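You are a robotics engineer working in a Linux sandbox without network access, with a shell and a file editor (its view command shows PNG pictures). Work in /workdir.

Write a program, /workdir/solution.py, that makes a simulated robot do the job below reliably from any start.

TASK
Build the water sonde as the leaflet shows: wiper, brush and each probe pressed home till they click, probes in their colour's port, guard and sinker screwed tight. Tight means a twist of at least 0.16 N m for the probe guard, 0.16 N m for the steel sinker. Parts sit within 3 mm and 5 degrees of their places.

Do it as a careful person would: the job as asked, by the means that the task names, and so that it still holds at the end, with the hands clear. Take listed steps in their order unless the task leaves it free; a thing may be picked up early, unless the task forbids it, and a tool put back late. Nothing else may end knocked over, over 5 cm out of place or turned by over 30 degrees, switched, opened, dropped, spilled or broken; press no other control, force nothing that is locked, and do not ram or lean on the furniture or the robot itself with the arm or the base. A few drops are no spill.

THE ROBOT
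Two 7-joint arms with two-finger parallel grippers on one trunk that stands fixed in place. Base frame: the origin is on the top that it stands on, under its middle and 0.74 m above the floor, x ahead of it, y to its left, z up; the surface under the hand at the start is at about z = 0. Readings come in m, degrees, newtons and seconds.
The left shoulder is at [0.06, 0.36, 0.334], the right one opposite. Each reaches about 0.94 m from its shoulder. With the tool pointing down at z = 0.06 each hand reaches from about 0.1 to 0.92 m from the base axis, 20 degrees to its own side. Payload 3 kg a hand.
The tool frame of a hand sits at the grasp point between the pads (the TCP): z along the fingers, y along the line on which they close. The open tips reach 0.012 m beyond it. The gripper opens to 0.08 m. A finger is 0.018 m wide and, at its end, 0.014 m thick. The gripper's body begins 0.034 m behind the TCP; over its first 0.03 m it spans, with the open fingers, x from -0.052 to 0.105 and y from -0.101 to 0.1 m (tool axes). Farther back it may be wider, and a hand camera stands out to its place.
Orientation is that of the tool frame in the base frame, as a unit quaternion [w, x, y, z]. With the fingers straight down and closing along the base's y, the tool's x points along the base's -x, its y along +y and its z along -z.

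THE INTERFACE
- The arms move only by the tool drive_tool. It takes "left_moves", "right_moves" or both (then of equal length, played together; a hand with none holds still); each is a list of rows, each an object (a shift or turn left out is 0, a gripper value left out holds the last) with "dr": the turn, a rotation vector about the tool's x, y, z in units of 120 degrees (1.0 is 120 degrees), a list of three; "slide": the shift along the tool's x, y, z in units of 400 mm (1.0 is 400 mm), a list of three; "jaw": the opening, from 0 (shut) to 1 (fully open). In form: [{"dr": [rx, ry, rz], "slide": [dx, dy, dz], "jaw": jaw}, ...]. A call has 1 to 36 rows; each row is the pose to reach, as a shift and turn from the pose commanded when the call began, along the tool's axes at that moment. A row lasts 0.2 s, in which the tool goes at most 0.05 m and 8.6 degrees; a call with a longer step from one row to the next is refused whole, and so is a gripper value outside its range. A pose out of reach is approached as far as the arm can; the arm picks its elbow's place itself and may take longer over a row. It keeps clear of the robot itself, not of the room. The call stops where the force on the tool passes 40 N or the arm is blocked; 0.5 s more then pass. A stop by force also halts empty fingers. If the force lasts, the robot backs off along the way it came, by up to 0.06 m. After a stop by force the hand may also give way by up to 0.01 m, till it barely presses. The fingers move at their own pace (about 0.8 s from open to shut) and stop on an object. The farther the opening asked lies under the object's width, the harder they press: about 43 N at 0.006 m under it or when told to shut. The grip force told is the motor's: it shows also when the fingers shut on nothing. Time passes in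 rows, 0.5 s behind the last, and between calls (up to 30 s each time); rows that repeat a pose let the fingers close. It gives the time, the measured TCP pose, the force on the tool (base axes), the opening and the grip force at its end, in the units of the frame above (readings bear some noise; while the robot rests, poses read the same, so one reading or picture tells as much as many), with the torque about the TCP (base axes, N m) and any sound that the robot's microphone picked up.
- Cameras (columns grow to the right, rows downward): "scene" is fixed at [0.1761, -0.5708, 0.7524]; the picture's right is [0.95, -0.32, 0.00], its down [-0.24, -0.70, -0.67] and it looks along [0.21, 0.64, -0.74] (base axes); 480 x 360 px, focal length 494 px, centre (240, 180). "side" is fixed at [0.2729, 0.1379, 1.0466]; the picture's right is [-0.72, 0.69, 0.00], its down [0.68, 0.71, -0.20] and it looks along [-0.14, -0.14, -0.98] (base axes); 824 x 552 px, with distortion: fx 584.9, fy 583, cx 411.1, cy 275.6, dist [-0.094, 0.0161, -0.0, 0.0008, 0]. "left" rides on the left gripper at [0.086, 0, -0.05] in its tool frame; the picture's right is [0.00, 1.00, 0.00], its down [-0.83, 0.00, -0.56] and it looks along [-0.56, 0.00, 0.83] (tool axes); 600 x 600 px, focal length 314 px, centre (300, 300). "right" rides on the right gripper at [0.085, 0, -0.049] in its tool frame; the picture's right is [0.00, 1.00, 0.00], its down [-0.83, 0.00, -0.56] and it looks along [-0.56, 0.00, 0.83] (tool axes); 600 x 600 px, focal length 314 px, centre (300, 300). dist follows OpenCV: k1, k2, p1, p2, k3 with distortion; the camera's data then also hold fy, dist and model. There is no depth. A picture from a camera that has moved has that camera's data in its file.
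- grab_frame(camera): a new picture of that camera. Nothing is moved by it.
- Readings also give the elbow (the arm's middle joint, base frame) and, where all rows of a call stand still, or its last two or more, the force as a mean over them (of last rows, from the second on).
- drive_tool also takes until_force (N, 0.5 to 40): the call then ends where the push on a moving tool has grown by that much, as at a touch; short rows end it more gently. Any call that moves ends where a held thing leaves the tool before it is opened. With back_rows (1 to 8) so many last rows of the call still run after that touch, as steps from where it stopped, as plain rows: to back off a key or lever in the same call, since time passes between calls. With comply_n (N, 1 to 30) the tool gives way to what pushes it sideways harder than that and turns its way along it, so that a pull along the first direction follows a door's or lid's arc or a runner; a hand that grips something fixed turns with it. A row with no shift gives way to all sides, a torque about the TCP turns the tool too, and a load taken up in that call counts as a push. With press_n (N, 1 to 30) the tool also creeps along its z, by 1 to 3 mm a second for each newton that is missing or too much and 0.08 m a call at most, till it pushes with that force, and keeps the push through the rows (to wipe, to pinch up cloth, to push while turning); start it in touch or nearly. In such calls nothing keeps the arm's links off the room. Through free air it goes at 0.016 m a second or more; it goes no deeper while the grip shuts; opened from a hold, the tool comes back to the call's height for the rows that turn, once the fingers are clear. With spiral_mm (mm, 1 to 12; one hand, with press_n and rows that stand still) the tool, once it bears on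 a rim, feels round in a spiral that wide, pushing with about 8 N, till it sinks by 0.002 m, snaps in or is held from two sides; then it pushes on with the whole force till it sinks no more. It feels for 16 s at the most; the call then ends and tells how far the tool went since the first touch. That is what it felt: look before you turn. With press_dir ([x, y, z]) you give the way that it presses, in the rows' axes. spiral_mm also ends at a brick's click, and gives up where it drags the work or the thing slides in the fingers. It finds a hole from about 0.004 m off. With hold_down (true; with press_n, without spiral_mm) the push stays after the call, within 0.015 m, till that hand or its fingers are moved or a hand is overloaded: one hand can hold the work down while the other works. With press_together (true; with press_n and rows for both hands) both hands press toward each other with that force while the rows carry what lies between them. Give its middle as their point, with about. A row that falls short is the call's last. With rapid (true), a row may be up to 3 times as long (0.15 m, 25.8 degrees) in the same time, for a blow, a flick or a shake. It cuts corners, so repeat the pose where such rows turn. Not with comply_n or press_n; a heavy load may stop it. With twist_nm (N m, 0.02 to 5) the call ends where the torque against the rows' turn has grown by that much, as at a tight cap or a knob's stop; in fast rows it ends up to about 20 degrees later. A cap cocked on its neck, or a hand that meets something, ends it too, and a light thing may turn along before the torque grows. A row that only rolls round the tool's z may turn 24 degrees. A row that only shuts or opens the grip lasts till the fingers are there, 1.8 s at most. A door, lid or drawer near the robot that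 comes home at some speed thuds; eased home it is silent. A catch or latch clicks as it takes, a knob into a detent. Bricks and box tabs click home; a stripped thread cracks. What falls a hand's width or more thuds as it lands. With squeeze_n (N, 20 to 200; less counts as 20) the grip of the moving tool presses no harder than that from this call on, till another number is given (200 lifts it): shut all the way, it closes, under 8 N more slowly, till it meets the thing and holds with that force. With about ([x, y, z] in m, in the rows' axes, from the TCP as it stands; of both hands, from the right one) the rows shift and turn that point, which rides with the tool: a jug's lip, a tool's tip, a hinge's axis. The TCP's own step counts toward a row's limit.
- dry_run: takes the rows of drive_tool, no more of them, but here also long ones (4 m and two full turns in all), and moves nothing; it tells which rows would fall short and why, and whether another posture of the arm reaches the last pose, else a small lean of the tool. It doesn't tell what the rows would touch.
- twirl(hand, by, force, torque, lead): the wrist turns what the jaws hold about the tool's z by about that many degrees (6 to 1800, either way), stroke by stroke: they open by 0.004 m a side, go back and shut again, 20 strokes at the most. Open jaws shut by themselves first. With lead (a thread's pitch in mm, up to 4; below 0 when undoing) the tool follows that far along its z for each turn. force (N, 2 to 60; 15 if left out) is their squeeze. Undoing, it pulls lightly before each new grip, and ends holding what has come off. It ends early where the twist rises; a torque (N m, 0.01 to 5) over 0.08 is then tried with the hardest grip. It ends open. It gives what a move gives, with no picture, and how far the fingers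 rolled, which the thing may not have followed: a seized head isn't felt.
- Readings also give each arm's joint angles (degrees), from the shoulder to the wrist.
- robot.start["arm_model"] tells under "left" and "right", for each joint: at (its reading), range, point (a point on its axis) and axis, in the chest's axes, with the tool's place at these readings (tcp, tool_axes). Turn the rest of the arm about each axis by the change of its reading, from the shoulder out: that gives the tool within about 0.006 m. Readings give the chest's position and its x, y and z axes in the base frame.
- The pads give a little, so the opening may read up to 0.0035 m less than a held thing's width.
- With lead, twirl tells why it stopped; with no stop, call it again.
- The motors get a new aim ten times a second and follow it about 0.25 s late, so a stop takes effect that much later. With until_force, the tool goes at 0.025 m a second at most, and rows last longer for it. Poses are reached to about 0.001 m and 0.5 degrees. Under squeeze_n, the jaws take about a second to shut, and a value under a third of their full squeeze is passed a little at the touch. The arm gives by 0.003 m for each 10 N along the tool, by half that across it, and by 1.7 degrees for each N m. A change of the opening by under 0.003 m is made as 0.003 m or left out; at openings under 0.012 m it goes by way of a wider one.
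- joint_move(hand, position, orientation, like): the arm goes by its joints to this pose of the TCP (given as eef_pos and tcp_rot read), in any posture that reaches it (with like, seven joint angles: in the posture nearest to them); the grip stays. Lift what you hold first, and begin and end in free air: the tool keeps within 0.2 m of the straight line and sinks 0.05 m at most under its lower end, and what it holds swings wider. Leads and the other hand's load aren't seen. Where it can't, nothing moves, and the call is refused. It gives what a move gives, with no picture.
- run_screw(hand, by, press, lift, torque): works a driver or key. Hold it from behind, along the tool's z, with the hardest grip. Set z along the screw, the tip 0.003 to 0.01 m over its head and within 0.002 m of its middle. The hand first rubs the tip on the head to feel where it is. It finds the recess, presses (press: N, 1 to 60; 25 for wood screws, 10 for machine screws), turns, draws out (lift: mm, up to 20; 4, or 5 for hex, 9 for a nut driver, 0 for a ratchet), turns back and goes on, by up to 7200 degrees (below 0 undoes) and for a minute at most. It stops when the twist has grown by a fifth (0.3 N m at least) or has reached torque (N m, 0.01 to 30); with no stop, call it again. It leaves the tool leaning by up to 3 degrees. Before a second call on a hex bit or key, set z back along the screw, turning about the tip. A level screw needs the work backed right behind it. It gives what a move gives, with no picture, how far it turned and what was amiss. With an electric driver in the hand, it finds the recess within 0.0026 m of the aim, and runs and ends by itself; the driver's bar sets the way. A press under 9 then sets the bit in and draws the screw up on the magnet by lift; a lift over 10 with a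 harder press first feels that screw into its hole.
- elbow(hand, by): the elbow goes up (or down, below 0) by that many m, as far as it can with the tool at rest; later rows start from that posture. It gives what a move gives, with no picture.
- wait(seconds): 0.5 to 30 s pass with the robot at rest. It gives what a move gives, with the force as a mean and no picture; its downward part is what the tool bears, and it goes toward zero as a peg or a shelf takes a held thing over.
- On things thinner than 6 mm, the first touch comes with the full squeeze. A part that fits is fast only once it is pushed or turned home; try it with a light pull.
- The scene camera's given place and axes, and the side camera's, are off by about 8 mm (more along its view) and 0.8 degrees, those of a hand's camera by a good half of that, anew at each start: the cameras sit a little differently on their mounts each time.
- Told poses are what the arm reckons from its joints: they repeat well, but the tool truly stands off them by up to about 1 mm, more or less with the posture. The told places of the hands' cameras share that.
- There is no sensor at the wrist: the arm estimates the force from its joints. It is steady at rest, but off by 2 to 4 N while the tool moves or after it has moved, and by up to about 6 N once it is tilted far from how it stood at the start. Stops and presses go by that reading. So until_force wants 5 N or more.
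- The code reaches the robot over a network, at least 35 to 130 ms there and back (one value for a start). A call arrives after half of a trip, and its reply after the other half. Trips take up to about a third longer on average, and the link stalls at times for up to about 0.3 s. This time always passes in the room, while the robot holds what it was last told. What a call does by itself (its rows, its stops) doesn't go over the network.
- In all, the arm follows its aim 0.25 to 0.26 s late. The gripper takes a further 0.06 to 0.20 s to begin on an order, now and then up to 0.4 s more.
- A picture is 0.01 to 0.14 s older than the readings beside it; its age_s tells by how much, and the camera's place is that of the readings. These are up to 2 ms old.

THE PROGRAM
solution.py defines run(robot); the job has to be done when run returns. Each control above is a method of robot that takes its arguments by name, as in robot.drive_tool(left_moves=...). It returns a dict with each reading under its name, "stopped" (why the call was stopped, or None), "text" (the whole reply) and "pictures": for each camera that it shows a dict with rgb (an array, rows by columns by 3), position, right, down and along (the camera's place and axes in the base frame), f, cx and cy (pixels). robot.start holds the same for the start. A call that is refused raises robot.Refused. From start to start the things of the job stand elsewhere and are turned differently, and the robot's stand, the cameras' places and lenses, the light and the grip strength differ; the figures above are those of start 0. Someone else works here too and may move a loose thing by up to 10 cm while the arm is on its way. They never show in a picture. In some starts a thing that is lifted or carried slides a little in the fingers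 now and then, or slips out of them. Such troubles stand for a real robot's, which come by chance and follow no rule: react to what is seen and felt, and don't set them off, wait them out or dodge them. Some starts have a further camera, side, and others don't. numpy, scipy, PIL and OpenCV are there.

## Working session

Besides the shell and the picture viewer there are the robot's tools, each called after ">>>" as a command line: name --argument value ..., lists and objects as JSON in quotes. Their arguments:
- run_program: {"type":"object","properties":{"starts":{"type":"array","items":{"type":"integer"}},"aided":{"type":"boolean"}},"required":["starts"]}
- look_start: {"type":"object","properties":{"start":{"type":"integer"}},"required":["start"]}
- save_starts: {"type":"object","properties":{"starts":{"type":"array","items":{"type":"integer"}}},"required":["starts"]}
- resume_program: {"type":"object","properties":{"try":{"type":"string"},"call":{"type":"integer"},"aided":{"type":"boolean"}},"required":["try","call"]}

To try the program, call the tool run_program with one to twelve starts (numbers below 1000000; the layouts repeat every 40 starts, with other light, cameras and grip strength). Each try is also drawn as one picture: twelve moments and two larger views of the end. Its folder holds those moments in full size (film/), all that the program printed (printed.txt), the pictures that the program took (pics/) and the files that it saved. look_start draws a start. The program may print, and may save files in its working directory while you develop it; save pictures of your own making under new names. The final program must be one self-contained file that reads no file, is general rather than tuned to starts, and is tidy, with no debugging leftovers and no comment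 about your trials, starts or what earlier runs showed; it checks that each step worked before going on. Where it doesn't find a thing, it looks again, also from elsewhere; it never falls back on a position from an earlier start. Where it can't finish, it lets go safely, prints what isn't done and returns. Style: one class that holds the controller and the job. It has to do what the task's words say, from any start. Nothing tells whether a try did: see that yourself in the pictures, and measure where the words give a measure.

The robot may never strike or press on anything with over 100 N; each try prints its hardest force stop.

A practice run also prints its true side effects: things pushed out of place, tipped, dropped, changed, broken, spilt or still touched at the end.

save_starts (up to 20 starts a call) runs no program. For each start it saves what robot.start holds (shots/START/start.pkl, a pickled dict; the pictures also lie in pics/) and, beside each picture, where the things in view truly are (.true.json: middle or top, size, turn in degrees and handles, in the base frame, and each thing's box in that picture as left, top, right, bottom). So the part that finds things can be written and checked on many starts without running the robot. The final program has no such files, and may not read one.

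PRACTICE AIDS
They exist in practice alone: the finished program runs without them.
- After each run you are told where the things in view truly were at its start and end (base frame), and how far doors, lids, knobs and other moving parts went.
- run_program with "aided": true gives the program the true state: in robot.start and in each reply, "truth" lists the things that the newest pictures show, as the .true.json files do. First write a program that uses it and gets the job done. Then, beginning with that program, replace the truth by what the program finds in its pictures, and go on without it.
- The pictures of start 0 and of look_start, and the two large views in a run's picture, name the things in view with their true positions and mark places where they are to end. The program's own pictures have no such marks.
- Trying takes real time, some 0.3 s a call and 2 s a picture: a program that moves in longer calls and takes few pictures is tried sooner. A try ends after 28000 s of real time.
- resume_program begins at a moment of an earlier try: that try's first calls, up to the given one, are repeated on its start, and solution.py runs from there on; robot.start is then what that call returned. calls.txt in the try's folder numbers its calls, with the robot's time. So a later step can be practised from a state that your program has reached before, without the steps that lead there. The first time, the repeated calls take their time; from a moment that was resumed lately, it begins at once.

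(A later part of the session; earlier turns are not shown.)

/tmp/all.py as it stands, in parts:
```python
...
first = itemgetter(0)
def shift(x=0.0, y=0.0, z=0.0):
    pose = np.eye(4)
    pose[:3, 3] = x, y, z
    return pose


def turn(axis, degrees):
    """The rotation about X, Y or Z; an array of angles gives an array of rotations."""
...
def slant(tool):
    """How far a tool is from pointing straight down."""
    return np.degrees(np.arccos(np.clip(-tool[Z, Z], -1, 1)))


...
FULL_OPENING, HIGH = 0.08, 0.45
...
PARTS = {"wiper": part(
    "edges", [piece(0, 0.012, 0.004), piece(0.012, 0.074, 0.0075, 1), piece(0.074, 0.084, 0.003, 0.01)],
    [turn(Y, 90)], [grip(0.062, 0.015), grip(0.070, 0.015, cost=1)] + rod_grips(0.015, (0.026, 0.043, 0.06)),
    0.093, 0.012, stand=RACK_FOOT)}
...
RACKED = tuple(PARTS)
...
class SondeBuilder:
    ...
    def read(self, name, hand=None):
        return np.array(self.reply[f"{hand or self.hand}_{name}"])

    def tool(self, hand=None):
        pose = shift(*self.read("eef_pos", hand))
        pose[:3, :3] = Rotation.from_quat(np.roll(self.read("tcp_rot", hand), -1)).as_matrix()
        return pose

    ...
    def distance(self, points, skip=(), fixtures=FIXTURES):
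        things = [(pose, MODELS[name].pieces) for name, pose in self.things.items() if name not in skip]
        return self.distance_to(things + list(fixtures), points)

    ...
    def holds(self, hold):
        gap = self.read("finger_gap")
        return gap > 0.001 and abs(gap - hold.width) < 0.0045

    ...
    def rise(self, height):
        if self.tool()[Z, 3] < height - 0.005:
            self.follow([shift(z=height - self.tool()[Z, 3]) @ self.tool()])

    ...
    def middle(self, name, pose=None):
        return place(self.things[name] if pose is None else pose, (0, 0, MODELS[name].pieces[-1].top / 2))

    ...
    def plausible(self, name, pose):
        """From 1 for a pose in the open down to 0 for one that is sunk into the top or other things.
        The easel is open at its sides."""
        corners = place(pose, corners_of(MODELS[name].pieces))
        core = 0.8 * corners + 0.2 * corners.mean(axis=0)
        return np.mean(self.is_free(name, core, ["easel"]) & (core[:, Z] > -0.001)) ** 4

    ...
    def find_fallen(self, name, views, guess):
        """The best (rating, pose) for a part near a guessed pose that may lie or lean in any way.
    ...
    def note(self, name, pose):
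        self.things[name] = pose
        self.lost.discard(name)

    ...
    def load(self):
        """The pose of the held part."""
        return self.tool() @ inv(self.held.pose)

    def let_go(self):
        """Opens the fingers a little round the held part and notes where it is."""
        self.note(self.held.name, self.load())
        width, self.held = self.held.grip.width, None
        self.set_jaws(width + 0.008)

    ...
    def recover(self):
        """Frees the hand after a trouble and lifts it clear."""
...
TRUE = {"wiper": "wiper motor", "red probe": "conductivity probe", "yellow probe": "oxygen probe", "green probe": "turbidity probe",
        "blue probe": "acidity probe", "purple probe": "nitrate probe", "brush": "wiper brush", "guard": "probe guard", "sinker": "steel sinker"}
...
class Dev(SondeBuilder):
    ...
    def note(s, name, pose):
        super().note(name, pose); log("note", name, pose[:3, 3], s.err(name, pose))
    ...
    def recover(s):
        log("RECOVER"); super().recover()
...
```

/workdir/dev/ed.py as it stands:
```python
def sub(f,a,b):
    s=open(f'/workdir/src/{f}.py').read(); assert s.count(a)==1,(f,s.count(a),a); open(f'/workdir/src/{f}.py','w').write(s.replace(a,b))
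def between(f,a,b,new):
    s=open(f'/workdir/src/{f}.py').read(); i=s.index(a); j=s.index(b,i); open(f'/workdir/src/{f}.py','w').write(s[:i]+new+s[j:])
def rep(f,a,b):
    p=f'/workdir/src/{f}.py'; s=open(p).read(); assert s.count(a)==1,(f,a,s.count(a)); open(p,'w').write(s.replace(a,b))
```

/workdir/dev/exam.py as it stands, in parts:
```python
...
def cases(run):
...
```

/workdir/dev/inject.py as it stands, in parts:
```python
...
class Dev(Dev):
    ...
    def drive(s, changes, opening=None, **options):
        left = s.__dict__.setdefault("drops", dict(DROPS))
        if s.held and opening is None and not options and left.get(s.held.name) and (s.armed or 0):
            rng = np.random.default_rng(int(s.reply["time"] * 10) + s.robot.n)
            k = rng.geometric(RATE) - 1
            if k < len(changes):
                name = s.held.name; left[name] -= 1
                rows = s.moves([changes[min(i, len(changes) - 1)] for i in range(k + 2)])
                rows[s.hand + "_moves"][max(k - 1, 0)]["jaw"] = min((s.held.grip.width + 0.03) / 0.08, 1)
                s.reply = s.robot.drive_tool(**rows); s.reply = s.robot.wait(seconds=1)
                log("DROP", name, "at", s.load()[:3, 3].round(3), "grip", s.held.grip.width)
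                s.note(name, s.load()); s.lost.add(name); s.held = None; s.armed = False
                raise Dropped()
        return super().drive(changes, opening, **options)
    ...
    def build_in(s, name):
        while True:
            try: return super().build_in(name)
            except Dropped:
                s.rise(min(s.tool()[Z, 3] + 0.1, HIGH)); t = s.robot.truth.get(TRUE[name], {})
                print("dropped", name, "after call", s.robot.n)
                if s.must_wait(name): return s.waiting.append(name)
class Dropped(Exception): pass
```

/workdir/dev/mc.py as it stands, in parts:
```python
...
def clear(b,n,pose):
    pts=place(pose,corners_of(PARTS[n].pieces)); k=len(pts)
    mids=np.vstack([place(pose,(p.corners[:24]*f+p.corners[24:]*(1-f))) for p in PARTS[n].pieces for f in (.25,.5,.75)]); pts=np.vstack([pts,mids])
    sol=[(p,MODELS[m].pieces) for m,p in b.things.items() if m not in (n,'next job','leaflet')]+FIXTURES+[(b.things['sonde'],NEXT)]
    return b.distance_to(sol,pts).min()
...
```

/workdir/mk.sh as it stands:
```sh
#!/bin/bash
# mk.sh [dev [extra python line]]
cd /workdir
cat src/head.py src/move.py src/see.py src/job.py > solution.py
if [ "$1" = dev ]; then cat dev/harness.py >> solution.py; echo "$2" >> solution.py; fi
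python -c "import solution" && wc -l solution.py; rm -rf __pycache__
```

```bash
cd /workdir; cp -r src /tmp/src_073; cat > /tmp/e1.py <<'EOF'
import sys; sys.path.insert(0,'/workdir/dev')
from ed import rep
rep('job','''        """Frees the hand after a trouble and lifts it clear."""
        if self.held and not self.holds(self.held.grip):
            name = self.held.name
            self.let_go()
            self.lost.add(name)
''','''        """Frees the hand after a trouble and lifts it clear. What has slipped out is looked for below it first."""
        if self.held and not self.holds(self.held.grip):
            name = self.held.name
            self.let_go()
            self.things[name] = shift(*self.middle(name)[:2]) @ PARTS[name].rests[1]
            self.lost.add(name)
''')
rep('see','''            supported = min(corners[:, Z].min(), self.distance(corners, (name,)).min()) < 0.006
            return rating * self.plausible(name, pose) * supported, pose
''','''            gap, tilt = self.distance(corners, (name,)).min(), slant(pose)
            supported = min(corners[:, Z].min(), gap) < 0.006 and not (name in RACKED and tilt < 25)
            steady = gap < 0.02 or any(abs(tilt - slant(rest)) < 12 for rest in model.rests)
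            return rating * self.plausible(name, pose) * supported * (1 if steady else 0.7), pose
''')
rep('see','''        """The best (rating, pose) for a part near a guessed pose that may lie or lean in any way.
''','''        """The best (rating, pose) for a part near a guessed pose that may lie in any way or lean on something.
''')
EOF
python /tmp/e1.py; ./mk.sh dev
python - <<'EOF'
s=open('/workdir/dev/inject.py').read()
s=s.replace('''                s.note(name, s.load()); s.lost.add(name); s.held = None; s.armed = False
                raise Dropped()''','''                s.armed = False
                raise Dropped()''')
s=s.replace('''s.rise(min(s.tool()[Z, 3] + 0.1, HIGH)); t = s.robot.truth.get(TRUE[name], {})''','''s.recover()''')
open('/workdir/dev/inject.py','w').write(s)
EOF
ls /tmp/exam_a*; (OMP_NUM_THREADS=1 /tmp/py /workdir/dev/exam.py 0 2 060 062 071 073 > /tmp/exam_b0 2>&1 &  OMP_NUM_THREADS=1 /tmp/py /workdir/dev/exam.py 1 2 060 062 071 073 > /tmp/exam_b1 2>&1; wait); cat /tmp/exam_b0 /tmp/exam_b1 | sort > /tmp/exam_b; wc -l /tmp/exam_b; grep '<<<\|NONE' /tmp/exam_b; echo; sort /tmp/exam_a | grep '<<<\|NONE'
```

```text
1668 solution.py
/tmp/exam_a
111 /tmp/exam_b
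060_start360 guard [298, 301, 305] NONE true tilt 90 [1.013, 0.453, -0.697]
060_start360 guard [353, 356, 359] NONE true tilt 90 [1.013, 0.453, -0.697]
060_start360 guard [370, 377, 380] NONE true tilt 90 [1.013, 0.453, -0.697]
060_start360 guard [418, 421, 425] NONE true tilt 90 [1.013, 0.453, -0.697]
060_start360 guard [469, 473, 477] NONE true tilt 90 [1.013, 0.453, -0.697]
060_start360 guard [486, 489, 492] NONE true tilt 90 [1.013, 0.453, -0.697]
060_start360 guard [535, 539, 545] NONE true tilt 90 [1.013, 0.453, -0.697]
060_start360 guard [555, 558, 562] NONE true tilt 90 [1.013, 0.453, -0.697]
060_start360 guard [574, 577, 581] NONE true tilt 90 [1.013, 0.453, -0.697]
060_start360 guard [633, 639, 643] r0.10 err 742 tilt 90 true 90 [1.013, 0.453, -0.697] <<<
060_start360 guard [670, 676, 680] NONE true tilt 90 [1.013, 0.453, -0.697]
060_start360 guard [690, 693, 697] r0.06 err 740 tilt 90 true 90 [1.013, 0.453, -0.697] <<<
060_start360 guard [741, 744, 747] NONE true tilt 90 [1.013, 0.453, -0.697]
060_start360 guard [757, 760, 763] NONE true tilt 90 [1.013, 0.453, -0.697]
062_start383 guard [244, 247, 251] r0.20 err 29 tilt 90 true 90 [0.011, -0.135, 0.043] <<<
062_start383 guard [295, 298, 302] r0.14 err 12 tilt 90 true 90 [0.011, -0.135, 0.043] <<<
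062_start383 guard [342, 345, 349] r0.14 err 12 tilt 90 true 90 [0.011, -0.135, 0.043] <<<
062_start383 guard [389, 392, 396] r0.12 err 10 tilt 88 true 90 [0.011, -0.135, 0.043] <<<
062_start383 guard [436, 439, 443] r0.15 err 13 tilt 90 true 90 [0.011, -0.135, 0.043] <<<
062_start383 guard [483, 486, 490] r0.11 err 5 tilt 88 true 90 [0.011, -0.135, 0.043] <<<
062_start383 guard [530, 533, 537] r0.13 err 39 tilt 37 true 90 [0.011, -0.135, 0.043] <<<
062_start383 guard [577, 580, 584] r0.16 err 12 tilt 90 true 90 [0.011, -0.135, 0.043] <<<
071_start413 guard [165, 168, 173] NONE true tilt 90 [0.199, 0.376, 0.042]
073_start1001 guard [289, 292, 297] r0.52 err 6 tilt 90 true 90 [0.167, -0.603, 0.043] <<<

060_start359 wiper [74, 77, 82] r0.67 err 2 tilt 180 true 0 [0.163, 0.103, 0.052] <<<
060_start360 guard [298, 301, 305] NONE true tilt 90 [1.013, 0.453, -0.697]
060_start360 guard [353, 356, 359] NONE true tilt 90 [1.013, 0.453, -0.697]
060_start360 guard [370, 377, 380] NONE true tilt 90 [1.013, 0.453, -0.697]
060_start360 guard [418, 421, 425] NONE true tilt 90 [1.013, 0.453, -0.697]
060_start360 guard [469, 473, 477] NONE true tilt 90 [1.013, 0.453, -0.697]
060_start360 guard [486, 489, 492] NONE true tilt 90 [1.013, 0.453, -0.697]
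060_start360 guard [535, 539, 545] NONE true tilt 90 [1.013, 0.453, -0.697]
060_start360 guard [555, 558, 562] NONE true tilt 90 [1.013, 0.453, -0.697]
060_start360 guard [574, 577, 581] NONE true tilt 90 [1.013, 0.453, -0.697]
060_start360 guard [633, 639, 643] r0.10 err 742 tilt 90 true 90 [1.013, 0.453, -0.697] <<<
060_start360 guard [670, 676, 680] NONE true tilt 90 [1.013, 0.453, -0.697]
060_start360 guard [690, 693, 697] r0.06 err 740 tilt 90 true 90 [1.013, 0.453, -0.697] <<<
060_start360 guard [741, 744, 747] NONE true tilt 90 [1.013, 0.453, -0.697]
060_start360 guard [757, 760, 763] NONE true tilt 90 [1.013, 0.453, -0.697]
062_start383 guard [244, 247, 251] r0.20 err 29 tilt 90 true 90 [0.011, -0.135, 0.043] <<<
062_start383 guard [295, 298, 302] r0.14 err 12 tilt 90 true 90 [0.011, -0.135, 0.043] <<<
062_start383 guard [342, 345, 349] r0.14 err 12 tilt 90 true 90 [0.011, -0.135, 0.043] <<<
062_start383 guard [389, 392, 396] r0.12 err 10 tilt 88 true 90 [0.011, -0.135, 0.043] <<<
062_start383 guard [436, 439, 443] r0.15 err 13 tilt 90 true 90 [0.011, -0.135, 0.043] <<<
062_start383 guard [483, 486, 490] r0.11 err 5 tilt 88 true 90 [0.011, -0.135, 0.043] <<<
062_start383 guard [530, 533, 537] r0.13 err 39 tilt 37 true 90 [0.011, -0.135, 0.043] <<<
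062_start383 guard [577, 580, 584] r0.16 err 12 tilt 90 true 90 [0.011, -0.135, 0.043] <<<
071_start413 guard [165, 168, 173] NONE true tilt 90 [0.199, 0.376, 0.042]
073_start1001 guard [289, 292, 297] r0.52 err 6 tilt 90 true 90 [0.167, -0.603, 0.043] <<<
073_start1009 wiper [63, 67, 72] r0.65 err 2 tilt 179 true 0 [0.269, -0.404, 0.052] <<<
073_start1009 wiper [88, 93, 98] r0.66 err 2 tilt 179 true 0 [0.269, -0.404, 0.052] <<<
```

```bash
cd /workdir; diff <(sort /tmp/exam_a) /tmp/exam_b; grep 1004 /tmp/exam_b; grep -n "DROP\|^note guard\|find guard\|Trouble" runs/073_start1004/log.txt | head -60
```

```text
15c15
< 060_start359 wiper [74, 77, 82] r0.67 err 2 tilt 180 true 0 [0.163, 0.103, 0.052] <<<
---
> 060_start359 wiper [74, 77, 82] r0.45 err 1 tilt 0 true 0 [0.163, 0.103, 0.052] 
110,111c110,111
< 073_start1009 wiper [63, 67, 72] r0.65 err 2 tilt 179 true 0 [0.269, -0.404, 0.052] <<<
< 073_start1009 wiper [88, 93, 98] r0.66 err 2 tilt 179 true 0 [0.269, -0.404, 0.052] <<<
---
> 073_start1009 wiper [63, 67, 72] r0.40 err 1 tilt 0 true 0 [0.269, -0.404, 0.052] 
> 073_start1009 wiper [88, 93, 98] r0.42 err 1 tilt 0 true 0 [0.269, -0.404, 0.052] 
073_start1004 guard [211, 214, 221] r0.74 err 3 tilt 144 true 143 [0.172, -0.214, 0.054] 
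073_start1004 guard [242, 249, 253] r0.73 err 2 tilt 143 true 143 [0.16, -0.233, 0.054] 
073_start1004 guard [300, 303, 306] r0.70 err 2 tilt 143 true 143 [0.214, -0.2, 0.054] 
073_start1004 guard [324, 327, 330] r0.72 err 2 tilt 143 true 143 [0.214, -0.2, 0.054] 
073_start1004 guard [375, 380, 383] r0.76 err 2 tilt 0 true 0 [0.17, -0.146, 0.066] 
073_start1004 sinker [481, 485, 490] r0.54 err 0 tilt 0 true 0 [0.364, -0.092, 0.011] 
073_start1004 sinker [514, 518, 522] r0.54 err 1 tilt 0 true 0 [0.371, -0.089, 0.011] 
073_start1004 sinker [545, 548] r0.64 err 1 tilt 0 true 0 [0.388, -0.001, 0.011] 
073_start1004 sinker [559, 562] r0.62 err 1 tilt 0 true 0 [0.388, -0.001, 0.011] 
073_start1004 sinker [573, 576] r0.63 err 1 tilt 0 true 0 [0.388, -0.001, 0.011] 
073_start1004 sinker [587, 590] r0.62 err 1 tilt 0 true 0 [0.388, -0.001, 0.011] 
073_start1004 sinker [601, 604] r0.62 err 1 tilt 0 true 0 [0.388, -0.001, 0.011] 
073_start1004 sinker [615, 618] r0.63 err 1 tilt 0 true 0 [0.388, -0.001, 0.011] 
073_start1004 sinker [629, 632] r0.62 err 1 tilt 0 true 0 [0.388, -0.001, 0.011] 
073_start1004 sinker [643, 646] r0.63 err 1 tilt 0 true 0 [0.388, -0.001, 0.011] 
073_start1004 sinker [657, 660] r0.62 err 1 tilt 0 true 0 [0.388, -0.001, 0.011] 
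073_start1004 sinker [671, 674] r0.62 err 1 tilt 0 true 0 [0.388, -0.001, 0.011] 
34:find guard [5, 8, 30, 33, 36] r0.66 err[-0.3 0.4 -0.9] yaw -62.4 true 20.0 tilt 90
35:note guard [ 0.1543 -0.1126  0.0421] err[-0.3 0.4 -0.9] yaw -62.4 true 20.0 tilt 90
154:find guard [160, 163] r0.64 err[0.0 -0.4 -0.9] yaw -62.4 true 20.0 tilt 90
155:note guard [ 0.1547 -0.1133  0.0421] err[0.0 -0.4 -0.9] yaw -62.4 true 20.0 tilt 90
183:find guard [187, 190] r0.70 err[-0.9 0.7 -0.9] yaw -62.1 true 20.0 tilt 90
184:note guard [ 0.1535 -0.1124  0.0421] err[-0.9 0.7 -0.9] yaw -62.1 true 20.0 tilt 90
197:DROP guard at [ 0.154 -0.129  0.083] grip 0.0315
198:note guard [ 0.1536 -0.1288  0.0835] err[5.4 26.2 45.4] yaw -68.0 true -44.0 tilt 143
204:find guard [205, 208] r0.75 err[-0.7 0.7 0.7] yaw -44.6 true -44.0 tilt 143
205:note guard [ 0.1433 -0.1856  0.107 ] err[-0.7 0.7 0.7] yaw -44.6 true -44.0 tilt 143
213:find guard [211, 214, 221] r0.34 err[-19.5 16.9 11.5] yaw 0.0 true -44.0 tilt 143
214:find guard [211, 214, 221] r0.35 err[-3.9 0.9 -11.9] yaw -38.6 true -44.0 tilt 143
215:find guard [211, 214, 221] r0.67 err[-0.5 1.4 0.7] yaw -41.7 true -44.0 tilt 143
216:note guard [ 0.1421 -0.1867  0.1046] err[-2.3 0.1 -2.2] yaw -44.6 true -44.0 tilt 143
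233:find guard [232, 235] r0.65 err[1.4 0.5 0.7] yaw -14.6 true -58.0 tilt 143
234:note guard [ 0.1233 -0.2226  0.107 ] err[1.4 0.5 0.7] yaw -14.6 true -58.0 tilt 143
247:find guard [242, 249, 253] r0.28 err[-11.7 3.8 11.5] yaw 0.0 true -58.0 tilt 143
248:find guard [242, 249, 253] r0.36 err[-4.8 -3.5 -11.9] yaw 3.2 true -58.0 tilt 143
249:find guard [242, 249, 253] r0.69 err[-0.3 0.4 -1.9] yaw -15.0 true -58.0 tilt 143
250:note guard [ 0.1216 -0.2224  0.1044] err[-0.3 0.4 -1.9] yaw -15.0 true -58.0 tilt 143
272:note guard [ 0.1252 -0.1799  0.0406] err[0.7 0.0 -2.0] yaw -0.1 true -90.0 tilt 89
277:find guard [276, 279] r0.70 err[-0.8 0.7 -0.9] yaw -0.2 true -90.0 tilt 90
278:note guard [ 0.1237 -0.1841  0.0421] err[-0.8 0.7 -0.9] yaw -0.2 true -90.0 tilt 90
291:DROP guard at [ 0.135 -0.115  0.091] grip 0.0315
292:note guard [ 0.1348 -0.1154  0.0914] err[-26.7 35.8 51.5] yaw -37.6 true -62.0 tilt 138
298:find guard [294, 297] r0.75 err[0.2 0.9 0.7] yaw -6.2 true -63.0 tilt 143
299:note guard [ 0.1751 -0.1948  0.107 ] err[0.2 0.9 0.7] yaw -6.2 true -63.0 tilt 143
303:find guard [300, 303, 306] r0.25 err[-17.5 2.6 11.5] yaw 0.0 true -63.0 tilt 143
304:find guard [300, 303, 306] r0.35 err[-1.3 7.3 -11.9] yaw -30.3 true -63.0 tilt 143
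305:find guard [300, 303, 306] r0.66 err[0.1 1.3 0.7] yaw -5.9 true -63.0 tilt 143
306:note guard [ 0.2348 -0.2013  0.0243] err[-18.0 2.6 22.9] yaw 174.4 true -63.0 tilt 143
323:find guard [318, 321] r0.73 err[-0.3 1.2 0.7] yaw -5.6 true -63.0 tilt 143
324:note guard [ 0.1745 -0.195   0.107 ] err[-0.3 1.2 0.7] yaw -5.6 true -63.0 tilt 143
328:find guard [324, 327, 330] r0.25 err[-17.3 2.6 11.5] yaw 0.0 true -63.0 tilt 143
329:find guard [324, 327, 330] r0.34 err[-1.3 8.2 -11.9] yaw -29.3 true -63.0 tilt 143
330:find guard [324, 327, 330] r0.67 err[0.0 1.3 0.7] yaw -5.2 true -63.0 tilt 143
331:note guard [ 0.1748 -0.1948  0.107 ] err[0.1 1.8 0.7] yaw -4.9 true -63.0 tilt 143
351:note guard [ 0.1448 -0.1336  0.0429] err[-0.8 0.3 0.0] yaw -44.8 true -135.0 tilt 90
356:find guard [351, 354] r0.74 err[-0.9 0.8 -0.9] yaw -44.6 true -135.0 tilt 90
357:note guard [ 0.1424 -0.1352  0.0421] err[-0.9 0.8 -0.9] yaw -44.6 true -135.0 tilt 90
370:DROP guard at [ 0.172 -0.159  0.061] grip 0.0315
371:note guard [ 0.1718 -0.1588  0.0607] err[9.4 -42.8 52.4] yaw -75.8 true 98.0 tilt 0
377:find guard [369, 372] r0.66 err[0.0 0.3 -0.5] yaw 0.0 true 98.0 tilt 0
378:note guard [ 0.17   -0.1457  0.    ] err[0.0 0.3 -0.5] yaw 0.0 true 98.0 tilt 0
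384:find guard [375, 380, 383] r0.71 err[-0.0 0.6 -0.5] yaw 0.0 true 98.0 tilt 0
385:find guard [375, 380, 383] r0.25 err[19.8 -10.4 -23.9] yaw -39.4 true 98.0 tilt 0
386:find guard [375, 380, 383] r0.29 err[-13.4 -0.3 -11.3] yaw -180.0 true 98.0 tilt 0
387:note guard [ 0.1698 -0.1455  0.    ] err[-0.2 0.5 -0.5] yaw 0.0 true 98.0 tilt 0
409:note guard [0.2893 0.0014 0.0992] err[-0.5 1.1 -0.3] yaw 80.9 true 179.0 tilt 0
472:DROP sinker at [ 0.338 -0.107  0.2  ] grip 0.042
505:DROP sinker at [ 0.363 -0.092  0.25 ] grip 0.042
533:DROP sinker at [ 0.353 -0.038  0.25 ] grip 0.042
```

```bash
cd /workdir; cat > /tmp/t1004.py <<'EOF'
import sys; sys.path.insert(0,'/workdir/dev')
from exam import *
for c in cases('073_start1004'):
    if c.ns!='[300, 303, 306]': continue
    b,T,name=c.b,c.truth,c.name; b.things.pop(name,None)
    for dy in (-3,0,3):
      for dx in (0,0.002):
        g=shift(0.214+dx,-0.2)@turn(Z,-6.2+dy)@PARTS[name].rests[2]
        r,p=b.find_fallen(name,c.views,g)
        print(round(r,2), round(180-slant(p)), (b.middle(name,p)-T['centre']).round(3))
EOF
OMP_NUM_THREADS=1 /tmp/py /tmp/t1004.py
```

```text
0.7 143 [0.    0.001 0.001]
0.7 143 [0.    0.001 0.001]
0.7 143 [0.    0.001 0.001]
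0.7 143 [0.    0.001 0.001]
0.7 143 [0.    0.001 0.001]
0.7 143 [0.    0.001 0.001]
```

```bash
cd /workdir; sed -i 's/^DROPS = .*/DROPS = {"wiper": 1, "yellow probe": 1, "purple probe": 1, "brush": 2, "guard": 1, "sinker": 1}/' dev/inject.py; ./mk.sh dev; cat dev/inject.py >> solution.py; tail -32 solution.py | head -5
```

```text
1668 solution.py

DROPS = {"wiper": 1, "yellow probe": 1, "purple probe": 1, "brush": 2, "guard": 1, "sinker": 1}
RATE = 0.09
class Dev(Dev):
    """Practice only: lets go of carried parts at random, to try the recovery."""
```

>>> run_program --starts '[1011,1012,1013,1014,1015,1016,1017,1018,1019,1020]' --aided true

```text
start 1011: the program ran to its end; ended at 1005 s after 544 calls; force stops 0; side effects: none; picture: runs/074_start1011/film.png
truly, at the start (base frame, m): wiper motor middle [0.335, 0.214, 0.052], turned -114.0 degrees; acidity probe middle [0.401, 0.239, 0.047], turned -114.0 degrees; conductivity probe middle [0.375, 0.305, 0.047], turned -114.0 degrees; oxygen probe middle [0.38, 0.193, 0.047], turned -114.0 degrees; turbidity probe middle [0.355, 0.259, 0.047], turned -114.0 degrees; nitrate probe middle [0.421, 0.285, 0.047], turned -114.0 degrees; wiper brush middle [0.44, 0.07, 0.008], turned -120.0 degrees; probe guard middle [0.216, -0.178, 0.043], turned 156.0 degrees; steel sinker middle [0.483, -0.193, 0.011], turned -15.0 degrees; bleed knob middle [0.39, 0.46, 0.01], turned -90.0 degrees; extraction cartridge middle [0.295, 0.441, 0.047], turned -90.0 degrees; vacuum gauge middle [0.4, 0.55, 0.017], turned -90.0 degrees; extraction cartridge middle [0.295, 0.487, 0.047], turned -90.0 degrees; extraction cartridge middle [0.295, 0.533, 0.047], turned -90.0 degrees; extraction cartridge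 middle [0.295, 0.579, 0.047], turned -90.0 degrees; leaflet middle [0.586, 0.112, 0.133], turned -87.0 degrees
truly, at the end (base frame, m): wiper motor middle [0.29, 0.0, 0.135], turned -150.0 degrees; acidity probe middle [0.261, 0.0, 0.13], turned 177.0 degrees; conductivity probe middle [0.281, -0.028, 0.13], turned -149.0 degrees; oxygen probe middle [0.314, -0.017, 0.13], turned -26.0 degrees; turbidity probe middle [0.313, 0.017, 0.13], turned 127.0 degrees; nitrate probe middle [0.281, 0.027, 0.13], turned -37.0 degrees; wiper brush middle [0.36, -0.056, 0.013], turned -10.0 degrees; probe guard middle [0.216, -0.178, 0.043], turned 156.0 degrees; steel sinker middle [0.492, -0.256, 0.011], turned 15.0 degrees; leaflet middle [0.604, 0.74, 0.133], turned -90.0 degrees
dropped yellow probe after call 96
dropped purple probe after call 178
dropped brush after call 233
dropped brush after call 290
Trouble with the brush: there is no way to take it
Trouble with the brush: there is no way to take it
Trouble with the brush: there is no way to take it
Trouble with the brush: there is no way to take it
Trouble with the brush: there is no way to take it
Trouble with the brush: there is no way to take it
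Trouble with the brush: there is no way to take it
Trouble with the brush: there is no way to take it
Trouble with the brush: there is no way to take it
Trouble with the brush: there is no way to take it
Stopped (brush: there is no way to take it). Not built in: brush, guard, sinker
time 1005.1

start 1012: the program ran to its end; ended at 1422 s after 799 calls; force stops 2, the hardest at 40 N; side effects: none; picture: runs/074_start1012/film.png
truly, at the start (base frame, m): wiper motor middle [0.233, 0.211, 0.052], turned -92.0 degrees; acidity probe middle [0.284, 0.259, 0.047], turned -92.0 degrees; conductivity probe middle [0.236, 0.311, 0.047], turned -92.0 degrees; oxygen probe middle [0.283, 0.209, 0.047], turned -92.0 degrees; turbidity probe middle [0.234, 0.261, 0.047], turned -92.0 degrees; nitrate probe middle [0.286, 0.309, 0.047], turned -92.0 degrees; wiper brush middle [0.381, -0.021, 0.008], turned 0.0 degrees; probe guard middle [0.367, -0.187, 0.043], turned 121.0 degrees; steel sinker middle [0.215, -0.268, 0.011], turned -81.0 degrees; leaflet middle [0.562, 0.137, 0.133], turned -81.0 degrees; bleed knob middle [0.39, 0.56, 0.01], turned -90.0 degrees; extraction cartridge middle [0.295, 0.541, 0.047], turned -90.0 degrees; extraction cartridge middle [0.295, 0.587, 0.047], turned -90.0 degrees; vacuum gauge middle [0.4, 0.65, 0.017], turned -90.0 degrees; extraction cartridge middle [0.295, 0.633, 0.047], turned -90.0 degrees; flow valve middle [0.245, 0.541, 0.025], turned -90.0 degrees
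truly, at the end (base frame, m): wiper motor middle [0.29, 0.1, 0.135], turned 105.0 degrees; acidity probe middle [0.262, 0.099, 0.13], turned 176.0 degrees; conductivity probe middle [0.281, 0.073, 0.13], turned 24.0 degrees; oxygen probe middle [0.313, 0.083, 0.13], turned 88.0 degrees; turbidity probe middle [0.313, 0.117, 0.13], turned 123.0 degrees; nitrate probe middle [0.281, 0.127, 0.13], turned -103.0 degrees; wiper brush middle [0.29, 0.1, 0.176], turned -90.0 degrees; probe guard middle [0.29, 0.1, 0.161], turned -90.0 degrees; steel sinker middle [0.29, 0.1, 0.225], turned -162.0 degrees
dropped wiper after call 63
dropped yellow probe after call 132
dropped brush after call 301
dropped brush after call 354
Trouble with the brush: it is not where it was
dropped guard after call 610
dropped sinker after call 709
The sonde is built.
time 1422.2

start 1013: the program ran to its end; ended at 1022 s after 578 calls; force stops 0; side effects: none; picture: runs/074_start1013/film.png
truly, at the start (base frame, m): wiper motor middle [0.151, 0.118, 0.052], turned -118.0 degrees; acidity probe middle [0.219, 0.138, 0.047], turned -118.0 degrees; conductivity probe middle [0.198, 0.206, 0.047], turned -118.0 degrees; oxygen probe middle [0.195, 0.094, 0.047], turned -118.0 degrees; turbidity probe middle [0.175, 0.162, 0.047], turned -118.0 degrees; nitrate probe middle [0.242, 0.182, 0.047], turned -118.0 degrees; wiper brush middle [0.372, -0.103, 0.008], turned 94.0 degrees; probe guard middle [0.171, -0.215, 0.043], turned -23.0 degrees; steel sinker middle [0.198, -0.026, 0.011], turned 47.0 degrees; leaflet middle [0.556, -0.123, 0.133], turned -105.0 degrees; bleed knob middle [0.39, 0.46, 0.01], turned -90.0 degrees; vacuum gauge middle [0.4,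 0.55, 0.017], turned -90.0 degrees; extraction cartridge middle [0.295, 0.441, 0.047], turned -90.0 degrees; extraction cartridge middle [0.295, 0.487, 0.047], turned -90.0 degrees; extraction cartridge middle [0.295, 0.533, 0.047], turned -90.0 degrees; extraction cartridge middle [0.295, 0.579, 0.047], turned -90.0 degrees
truly, at the end (base frame, m): wiper motor middle [0.29, 0.0, 0.135], turned -55.0 degrees; acidity probe middle [0.261, 0.0, 0.13], turned 161.0 degrees; conductivity probe middle [0.281, -0.028, 0.13], turned -154.0 degrees; oxygen probe middle [0.313, -0.017, 0.13], turned 21.0 degrees; turbidity probe middle [0.313, 0.017, 0.13], turned 118.0 degrees; nitrate probe middle [0.281, 0.028, 0.13], turned 161.0 degrees; wiper brush middle [0.291, 0.0, 0.176], turned 90.0 degrees; probe guard middle [0.29, 0.0, 0.161], turned 13.0 degrees; steel sinker middle [0.29, 0.0, 0.225], turned 40.0 degrees; leaflet middle [0.604, 0.74, 0.133], turned -90.0 degrees
dropped yellow probe after call 104
dropped purple probe after call 171
Trouble with the yellow probe: it slipped out of the fingers
dropped brush after call 312
dropped guard after call 373
Trouble with the guard: a pose is out of reach
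The sonde is built.
time 1021.5

start 1014: the program ran to its end; ended at 1333 s after 777 calls; force stops 0; side effects: none; picture: runs/074_start1014/film.png
truly, at the start (base frame, m): wiper motor middle [0.301, -0.401, 0.052], turned -100.0 degrees; acidity probe middle [0.359, -0.361, 0.047], turned -100.0 degrees; conductivity probe middle [0.319, -0.303, 0.047], turned -100.0 degrees; oxygen probe middle [0.35, -0.41, 0.047], turned -100.0 degrees; turbidity probe middle [0.31, -0.352, 0.047], turned -100.0 degrees; nitrate probe middle [0.368, -0.311, 0.047], turned -100.0 degrees; wiper brush middle [0.433, -0.386, 0.008], turned 67.0 degrees; probe guard middle [0.231, -0.67, 0.043], turned 52.0 degrees; steel sinker middle [0.413, -0.667, 0.011], turned -64.0 degrees; leaflet middle [0.604, 0.19, 0.133], turned -90.0 degrees; leaflet middle [0.605, -0.519, 0.133], turned -91.0 degrees; vacuum gauge middle [0.4, 0.0, 0.017], turned -90.0 degrees; bleed knob middle [0.39, -0.09, 0.01], turned -90.0 degrees; probe block middle [0.334, -0.356, 0.011], turned -100.0 degrees
truly, at the end (base frame, m): wiper motor middle [0.291, -0.55, 0.135], turned -33.0 degrees; acidity probe middle [0.261, -0.55, 0.13], turned -170.0 degrees; conductivity probe middle [0.281, -0.578, 0.13], turned 134.0 degrees; oxygen probe middle [0.313, -0.567, 0.13], turned 99.0 degrees; turbidity probe middle [0.314, -0.533, 0.13], turned -71.0 degrees; nitrate probe middle [0.281, -0.522, 0.13], turned -161.0 degrees; wiper brush middle [0.291, -0.55, 0.176], turned -90.0 degrees; probe guard middle [0.29, -0.55, 0.161], turned -100.0 degrees; steel sinker middle [0.29, -0.55, 0.225], turned -121.0 degrees; amber vial middle [0.345, 0.609, 0.042], turned -90.0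 degrees; amber vial middle [0.345, 0.563, 0.042], turned -90.0 degrees
dropped wiper after call 50
Trouble with the yellow probe: it is not where it was
dropped purple probe after call 172
dropped yellow probe after call 236
Trouble with the yellow probe: it slipped out of the fingers
dropped brush after call 351
dropped brush after call 383
dropped guard after call 517
dropped sinker after call 664
Trouble with the sinker: it slipped out of the fingers
The sonde is built.
time 1332.5

start 1015: the program ran to its end; ended at 2345 s after 1523 calls; force stops 0; side effects: none; picture: runs/074_start1015/film.png
truly, at the start (base frame, m): wiper motor middle [0.16, 0.164, 0.052], turned -109.0 degrees; acidity probe middle [0.223, 0.195, 0.047], turned -109.0 degrees; conductivity probe middle [0.193, 0.258, 0.047], turned -109.0 degrees; oxygen probe middle [0.207, 0.147, 0.047], turned -109.0 degrees; turbidity probe middle [0.176, 0.211, 0.047], turned -109.0 degrees; nitrate probe middle [0.24, 0.242, 0.047], turned -109.0 degrees; wiper brush middle [0.422, 0.165, 0.008], turned -144.0 degrees; probe guard middle [0.238, -0.19, 0.043], turned 122.0 degrees; steel sinker middle [0.441, -0.195, 0.011], turned 169.0 degrees; leaflet middle [0.609, 0.013, 0.133], turned -89.0 degrees; bleed knob middle [0.39, 0.46, 0.01], turned -90.0 degrees; extraction cartridge middle [0.295, 0.441, 0.047], turned -90.0 degrees; vacuum gauge middle [0.4, 0.55, 0.017], turned -90.0 degrees; extraction cartridge middle [0.295, 0.487, 0.047], turned -90.0 degrees; extraction cartridge middle [0.295, 0.533, 0.047], turned -90.0 degrees; extraction cartridge middle [0.295, 0.579, 0.047], turned -90.0 degrees
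truly, at the end (base frame, m): wiper motor middle [0.377, 0.437, 0.008], turned 73.0 degrees; acidity probe middle [0.223, 0.195, 0.047], turned -109.0 degrees; conductivity probe middle [0.193, 0.258, 0.047], turned -109.0 degrees; oxygen probe middle [0.207, 0.147, 0.047], turned -109.0 degrees; turbidity probe middle [0.176, 0.211, 0.047], turned -109.0 degrees; nitrate probe middle [0.24, 0.242, 0.047], turned -109.0 degrees; wiper brush middle [0.422, 0.165, 0.008], turned -144.0 degrees; probe guard middle [0.238, -0.19, 0.043], turned 122.0 degrees; steel sinker middle [0.441, -0.195, 0.011], turned 169.0 degrees; leaflet middle [0.604, 0.74, 0.133], turned -90.0 degrees
dropped wiper after call 68
Trouble with the wiper: there is no way to take it
Trouble with the wiper: there is no way to take it
Trouble with the wiper: there is no way to take it
Trouble with the wiper: it is not found
Trouble with the wiper: it is not found
Trouble with the wiper: it is not found
Trouble with the wiper: there is no way to take it
Trouble with the wiper: it is not found
Trouble with the wiper: it is not found
Trouble with the wiper: it is not found
Stopped (wiper: it is not found). Not built in: wiper, red probe, yellow probe, green probe, blue probe, purple probe, brush, guard, sinker
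time 2345.4

start 1016: the program ran to its end; ended at 2373 s after 1695 calls; force stops 9, the hardest at 44 N; side effects: none; picture: runs/074_start1016/film.png
truly, at the start (base frame, m): wiper motor middle [0.371, 0.162, 0.052], turned -74.0 degrees; acidity probe middle [0.405, 0.224, 0.047], turned -74.0 degrees; conductivity probe middle [0.343, 0.258, 0.047], turned -74.0 degrees; oxygen probe middle [0.419, 0.176, 0.047], turned -74.0 degrees; turbidity probe middle [0.357, 0.21, 0.047], turned -74.0 degrees; nitrate probe middle [0.391, 0.272, 0.047], turned -74.0 degrees; wiper brush middle [0.414, 0.053, 0.008], turned -155.0 degrees; probe guard middle [0.32, -0.17, 0.043], turned 40.0 degrees; steel sinker middle [0.195, -0.246, 0.011], turned 168.0 degrees; leaflet middle [0.606, -0.096, 0.133], turned -88.0 degrees; bleed knob middle [0.39, 0.46, 0.01], turned -90.0 degrees; vacuum gauge middle [0.4, 0.55, 0.017], turned -90.0 degrees; extraction cartridge middle [0.295, 0.441, 0.047], turned -90.0 degrees; extraction cartridge middle [0.295, 0.487, 0.047], turned -90.0 degrees; extraction cartridge middle [0.295, 0.533, 0.047], turned -90.0 degrees; extraction cartridge middle [0.295, 0.579, 0.047], turned -90.0 degrees
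truly, at the end (base frame, m): wiper motor middle [0.29, 0.0, 0.135], turned 104.0 degrees; acidity probe middle [0.261, 0.0, 0.13], turned -19.0 degrees; conductivity probe middle [0.281, -0.028, 0.13], turned -154.0 degrees; oxygen probe middle [0.314, -0.017, 0.13], turned -99.0 degrees; turbidity probe middle [0.313, 0.017, 0.13], turned -56.0 degrees; nitrate probe middle [0.281, 0.027, 0.13], turned 142.0 degrees; wiper brush middle [0.196, 0.148, 0.008], turned -41.0 degrees; probe guard middle [0.371, -0.22, 0.066], turned -30.0 degrees; steel sinker middle [0.195, -0.246, 0.011], turned 168.0 degrees; leaflet middle [0.604, 0.74, 0.133], turned -90.0 degrees
dropped wiper after call 65
dropped yellow probe after call 127
dropped purple probe after call 190
dropped brush after call 357
Trouble with the brush: the hand met something on its way down
Trouble with the brush: the hand met something on its way down
Trouble with the brush: the hand met something on its way down
Trouble with the brush: the hand met something on its way down
dropped brush after call 541
Trouble with the brush: it did not find its seat
Trouble with the brush: it did not find its seat
Trouble with the brush: it did not find its seat
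Trouble with the brush: it did not find its seat
Trouble with the brush: it did not find its seat
Trouble with the brush: it did not find its seat
Trouble with the brush: it did not find its seat
Trouble with the brush: it did not find its seat
Trouble with the brush: it did not find its seat
Trouble with the brush: it did not find its seat
Stopped (brush: it did not find its seat). Not built in: brush, guard, sinker
time 2373.0

start 1017: the program ran to its end; ended at 968 s after 561 calls; force stops 0; side effects: none; picture: runs/074_start1017/film.png
truly, at the start (base frame, m): wiper motor middle [0.245, 0.138, 0.052], turned -68.0 degrees; acidity probe middle [0.272, 0.203, 0.047], turned -68.0 degrees; conductivity probe middle [0.207, 0.231, 0.047], turned -68.0 degrees; oxygen probe middle [0.291, 0.157, 0.047], turned -68.0 degrees; turbidity probe middle [0.226, 0.184, 0.047], turned -68.0 degrees; nitrate probe middle [0.253, 0.25, 0.047], turned -68.0 degrees; wiper brush middle [0.414, -0.239, 0.008], turned -171.0 degrees; probe guard middle [0.218, -0.135, 0.043], turned -52.0 degrees; steel sinker middle [0.526, -0.181, 0.011], turned 99.0 degrees; leaflet middle [0.511, 0.105, 0.133], turned -76.0 degrees; extraction cartridge middle [0.295, 0.441, 0.047], turned -90.0 degrees; bleed knob middle [0.39, 0.46, 0.01], turned -90.0 degrees; extraction cartridge middle [0.295, 0.487, 0.047], turned -90.0 degrees; probe block middle [0.249, 0.194, 0.011], turned -68.0 degrees; flow valve middle [0.245, 0.441, 0.025], turned -90.0 degrees; vacuum gauge middle [0.4, 0.55, 0.017], turned -90.0 degrees
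truly, at the end (base frame, m): wiper motor middle [0.29, 0.0, 0.135], turned -115.0 degrees; acidity probe middle [0.261, 0.0, 0.13], turned -2.0 degrees; conductivity probe middle [0.281, -0.028, 0.13], turned -146.0 degrees; oxygen probe middle [0.424, 0.014, 0.007], turned 8.0 degrees; turbidity probe middle [0.314, 0.017, 0.13], turned 117.0 degrees; nitrate probe middle [0.281, 0.027, 0.13], turned -107.0 degrees; wiper brush middle [0.414, -0.239, 0.008], turned -171.0 degrees; probe guard middle [0.189, -0.24, 0.066], turned -64.0 degrees; steel sinker middle [0.526, -0.181, 0.011], turned 99.0 degrees; leaflet middle [0.511, 0.105, 0.133], turned -76.0 degrees; leaflet middle [0.604, 0.74, 0.133], turned -90.0 degrees
dropped wiper after call 66
dropped yellow probe after call 221
dropped purple probe after call 291
Trouble with the yellow probe: there is no way to take it
Trouble with the yellow probe: there is no way to take it
Trouble with the yellow probe: there is no way to take it
Trouble with the yellow probe: there is no way to take it
Trouble with the yellow probe: there is no way to take it
Trouble with the yellow probe: there is no way to take it
Trouble with the yellow probe: there is no way to take it
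Trouble with the yellow probe: there is no way to take it
Trouble with the yellow probe: there is no way to take it
Trouble with the yellow probe: there is no way to take it
Stopped (yellow probe: there is no way to take it). Not built in: yellow probe, brush, guard, sinker
time 967.7

start 1018: the program ran to its end; ended at 1070 s after 611 calls; force stops 0; side effects: none; picture: runs/074_start1018/film.png
truly, at the start (base frame, m): wiper motor middle [0.238, 0.196, 0.052], turned -102.0 degrees; acidity probe middle [0.298, 0.235, 0.047], turned -102.0 degrees; conductivity probe middle [0.26, 0.294, 0.047], turned -102.0 degrees; oxygen probe middle [0.287, 0.186, 0.047], turned -102.0 degrees; turbidity probe middle [0.249, 0.245, 0.047], turned -102.0 degrees; nitrate probe middle [0.308, 0.284, 0.047], turned -102.0 degrees; wiper brush middle [0.4, 0.022, 0.008], turned 126.0 degrees; probe guard middle [0.254, -0.135, 0.043], turned -65.0 degrees; steel sinker middle [0.364, -0.272, 0.011], turned -179.0 degrees; leaflet middle [0.589, -0.005, 0.133], turned -89.0 degrees; bleed knob middle [0.39, 0.46, 0.01], turned -90.0 degrees; extraction cartridge middle [0.295, 0.441, 0.047], turned -90.0 degrees; vacuum gauge middle [0.4, 0.55, 0.017], turned -90.0 degrees; extraction cartridge middle [0.295, 0.487, 0.047], turned -90.0 degrees; extraction cartridge middle [0.295, 0.533, 0.047], turned -90.0 degrees; extraction cartridge middle [0.295, 0.579, 0.047], turned -90.0 degrees
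truly, at the end (base frame, m): wiper motor middle [0.29, 0.0, 0.135], turned 92.0 degrees; acidity probe middle [0.261, 0.0, 0.13], turned 169.0 degrees; conductivity probe middle [0.281, -0.028, 0.13], turned -146.0 degrees; oxygen probe middle [0.313, -0.017, 0.13], turned 20.0 degrees; turbidity probe middle [0.314, 0.017, 0.13], turned -65.0 degrees; nitrate probe middle [0.281, 0.027, 0.13], turned -38.0 degrees; wiper brush middle [0.396, 0.011, 0.008], turned 21.0 degrees; probe guard middle [0.293, -0.204, 0.043], turned 118.0 degrees; steel sinker middle [0.364, -0.272, 0.011], turned -179.0 degrees; leaflet middle [0.589, -0.005, 0.133], turned -89.0 degrees
dropped wiper after call 69
dropped yellow probe after call 239
dropped purple probe after call 299
Trouble with the brush: it slipped out of the fingers
dropped brush after call 421
Trouble with the brush: there is no way to take it
Trouble with the brush: there is no way to take it
Trouble with the brush: there is no way to take it
Trouble with the brush: there is no way to take it
Trouble with the brush: there is no way to take it
Trouble with the brush: there is no way to take it
Trouble with the brush: there is no way to take it
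Trouble with the brush: there is no way to take it
Trouble with the brush: there is no way to take it
Trouble with the brush: there is no way to take it
Stopped (brush: there is no way to take it). Not built in: brush, guard, sinker
time 1070.5

start 1019: the program ran to its end; ended at 924 s after 506 calls; force stops 1, the hardest at 40 N; side effects: none; picture: runs/074_start1019/film.png
truly, at the start (base frame, m): wiper motor middle [0.271, 0.109, 0.052], turned -93.0 degrees; acidity probe middle [0.324, 0.157, 0.047], turned -93.0 degrees; conductivity probe middle [0.276, 0.209, 0.047], turned -93.0 degrees; oxygen probe middle [0.321, 0.107, 0.047], turned -93.0 degrees; turbidity probe middle [0.274, 0.159, 0.047], turned -93.0 degrees; nitrate probe middle [0.326, 0.207, 0.047], turned -93.0 degrees; wiper brush middle [0.174, 0.08, 0.008], turned 34.0 degrees; probe guard middle [0.142, -0.094, 0.043], turned -85.0 degrees; steel sinker middle [0.423, -0.287, 0.011], turned -17.0 degrees; leaflet middle [0.552, 0.103, 0.133], turned -82.0 degrees; probe block middle [0.299, 0.158, 0.011], turned -93.0 degrees; extraction cartridge middle [0.295, 0.441, 0.047], turned -90.0 degrees; bleed knob middle [0.39, 0.46, 0.01], turned -90.0 degrees
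truly, at the end (base frame, m): wiper motor middle [0.29, 0.0, 0.135], turned -4.0 degrees; acidity probe middle [0.261, 0.0, 0.13], turned -3.0 degrees; conductivity probe middle [0.281, -0.028, 0.13], turned -162.0 degrees; oxygen probe middle [0.314, -0.017, 0.13], turned -144.0 degrees; turbidity probe middle [0.314, 0.017, 0.13], turned -85.0 degrees; nitrate probe middle [0.281, 0.027, 0.13], turned 14.0 degrees; wiper brush middle [0.191, 0.094, 0.008], turned 46.0 degrees; probe guard middle [0.142, -0.094, 0.043], turned -85.0 degrees; steel sinker middle [0.423, -0.287, 0.011], turned -17.0 degrees; leaflet middle [0.604, 0.74, 0.133], turned -90.0 degrees
dropped wiper after call 64
dropped yellow probe after call 133
dropped brush after call 310
Trouble with the brush: there is no way to take it
Trouble with the brush: there is no way to take it
Trouble with the brush: there is no way to take it
Trouble with the brush: there is no way to take it
Trouble with the brush: there is no way to take it
Trouble with the brush: there is no way to take it
Trouble with the brush: there is no way to take it
Trouble with the brush: there is no way to take it
Trouble with the brush: there is no way to take it
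Trouble with the brush: there is no way to take it
Stopped (brush: there is no way to take it). Not built in: brush, guard, sinker
time 924.0

start 1020: the program ran to its end; ended at 1057 s after 619 calls; force stops 0; side effects: none; picture: runs/074_start1020/film.png
truly, at the start (base frame, m): wiper motor middle [0.241, 0.125, 0.052], turned -126.0 degrees; acidity probe middle [0.311, 0.137, 0.047], turned -126.0 degrees; conductivity probe middle [0.3, 0.206, 0.047], turned -126.0 degrees; oxygen probe middle [0.282, 0.096, 0.047], turned -126.0 degrees; turbidity probe middle [0.271, 0.166, 0.047], turned -126.0 degrees; nitrate probe middle [0.34, 0.177, 0.047], turned -126.0 degrees; wiper brush middle [0.397, -0.261, 0.008], turned -26.0 degrees; probe guard middle [0.571, -0.336, 0.043], turned 142.0 degrees; steel sinker middle [0.292, -0.229, 0.011], turned 87.0 degrees; leaflet middle [0.561, 0.007, 0.133], turned -83.0 degrees; bleed knob middle [0.39, 0.36, 0.01], turned -90.0 degrees; extraction cartridge middle [0.295, 0.341, 0.047], turned -90.0 degrees; vacuum gauge middle [0.4, 0.45, 0.017], turned -90.0 degrees; probe block middle [0.291, 0.151, 0.011], turned -126.0 degrees; extraction cartridge middle [0.295, 0.387, 0.047], turned -90.0 degrees
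truly, at the end (base frame, m): wiper motor middle [0.291, -0.1, 0.135], turned 80.0 degrees; acidity probe middle [0.261, -0.1, 0.13], turned 128.0 degrees; conductivity probe middle [0.281, -0.128, 0.13], turned -165.0 degrees; oxygen probe middle [0.313, -0.117, 0.13], turned 17.0 degrees; turbidity probe middle [0.314, -0.083, 0.13], turned -64.0 degrees; nitrate probe middle [0.281, -0.073, 0.13], turned 8.0 degrees; wiper brush middle [0.291, -0.1, 0.176], turned -90.0 degrees; probe guard middle [0.29, -0.1, 0.161], turned -20.0 degrees; steel sinker middle [0.29, -0.1, 0.225], turned 80.0 degrees; leaflet middle [0.604, 0.64, 0.133], turned -90.0 degrees
dropped wiper after call 64
dropped yellow probe after call 129
dropped brush after call 283
dropped brush after call 326
dropped guard after call 435
The sonde is built.
time 1057.4
```

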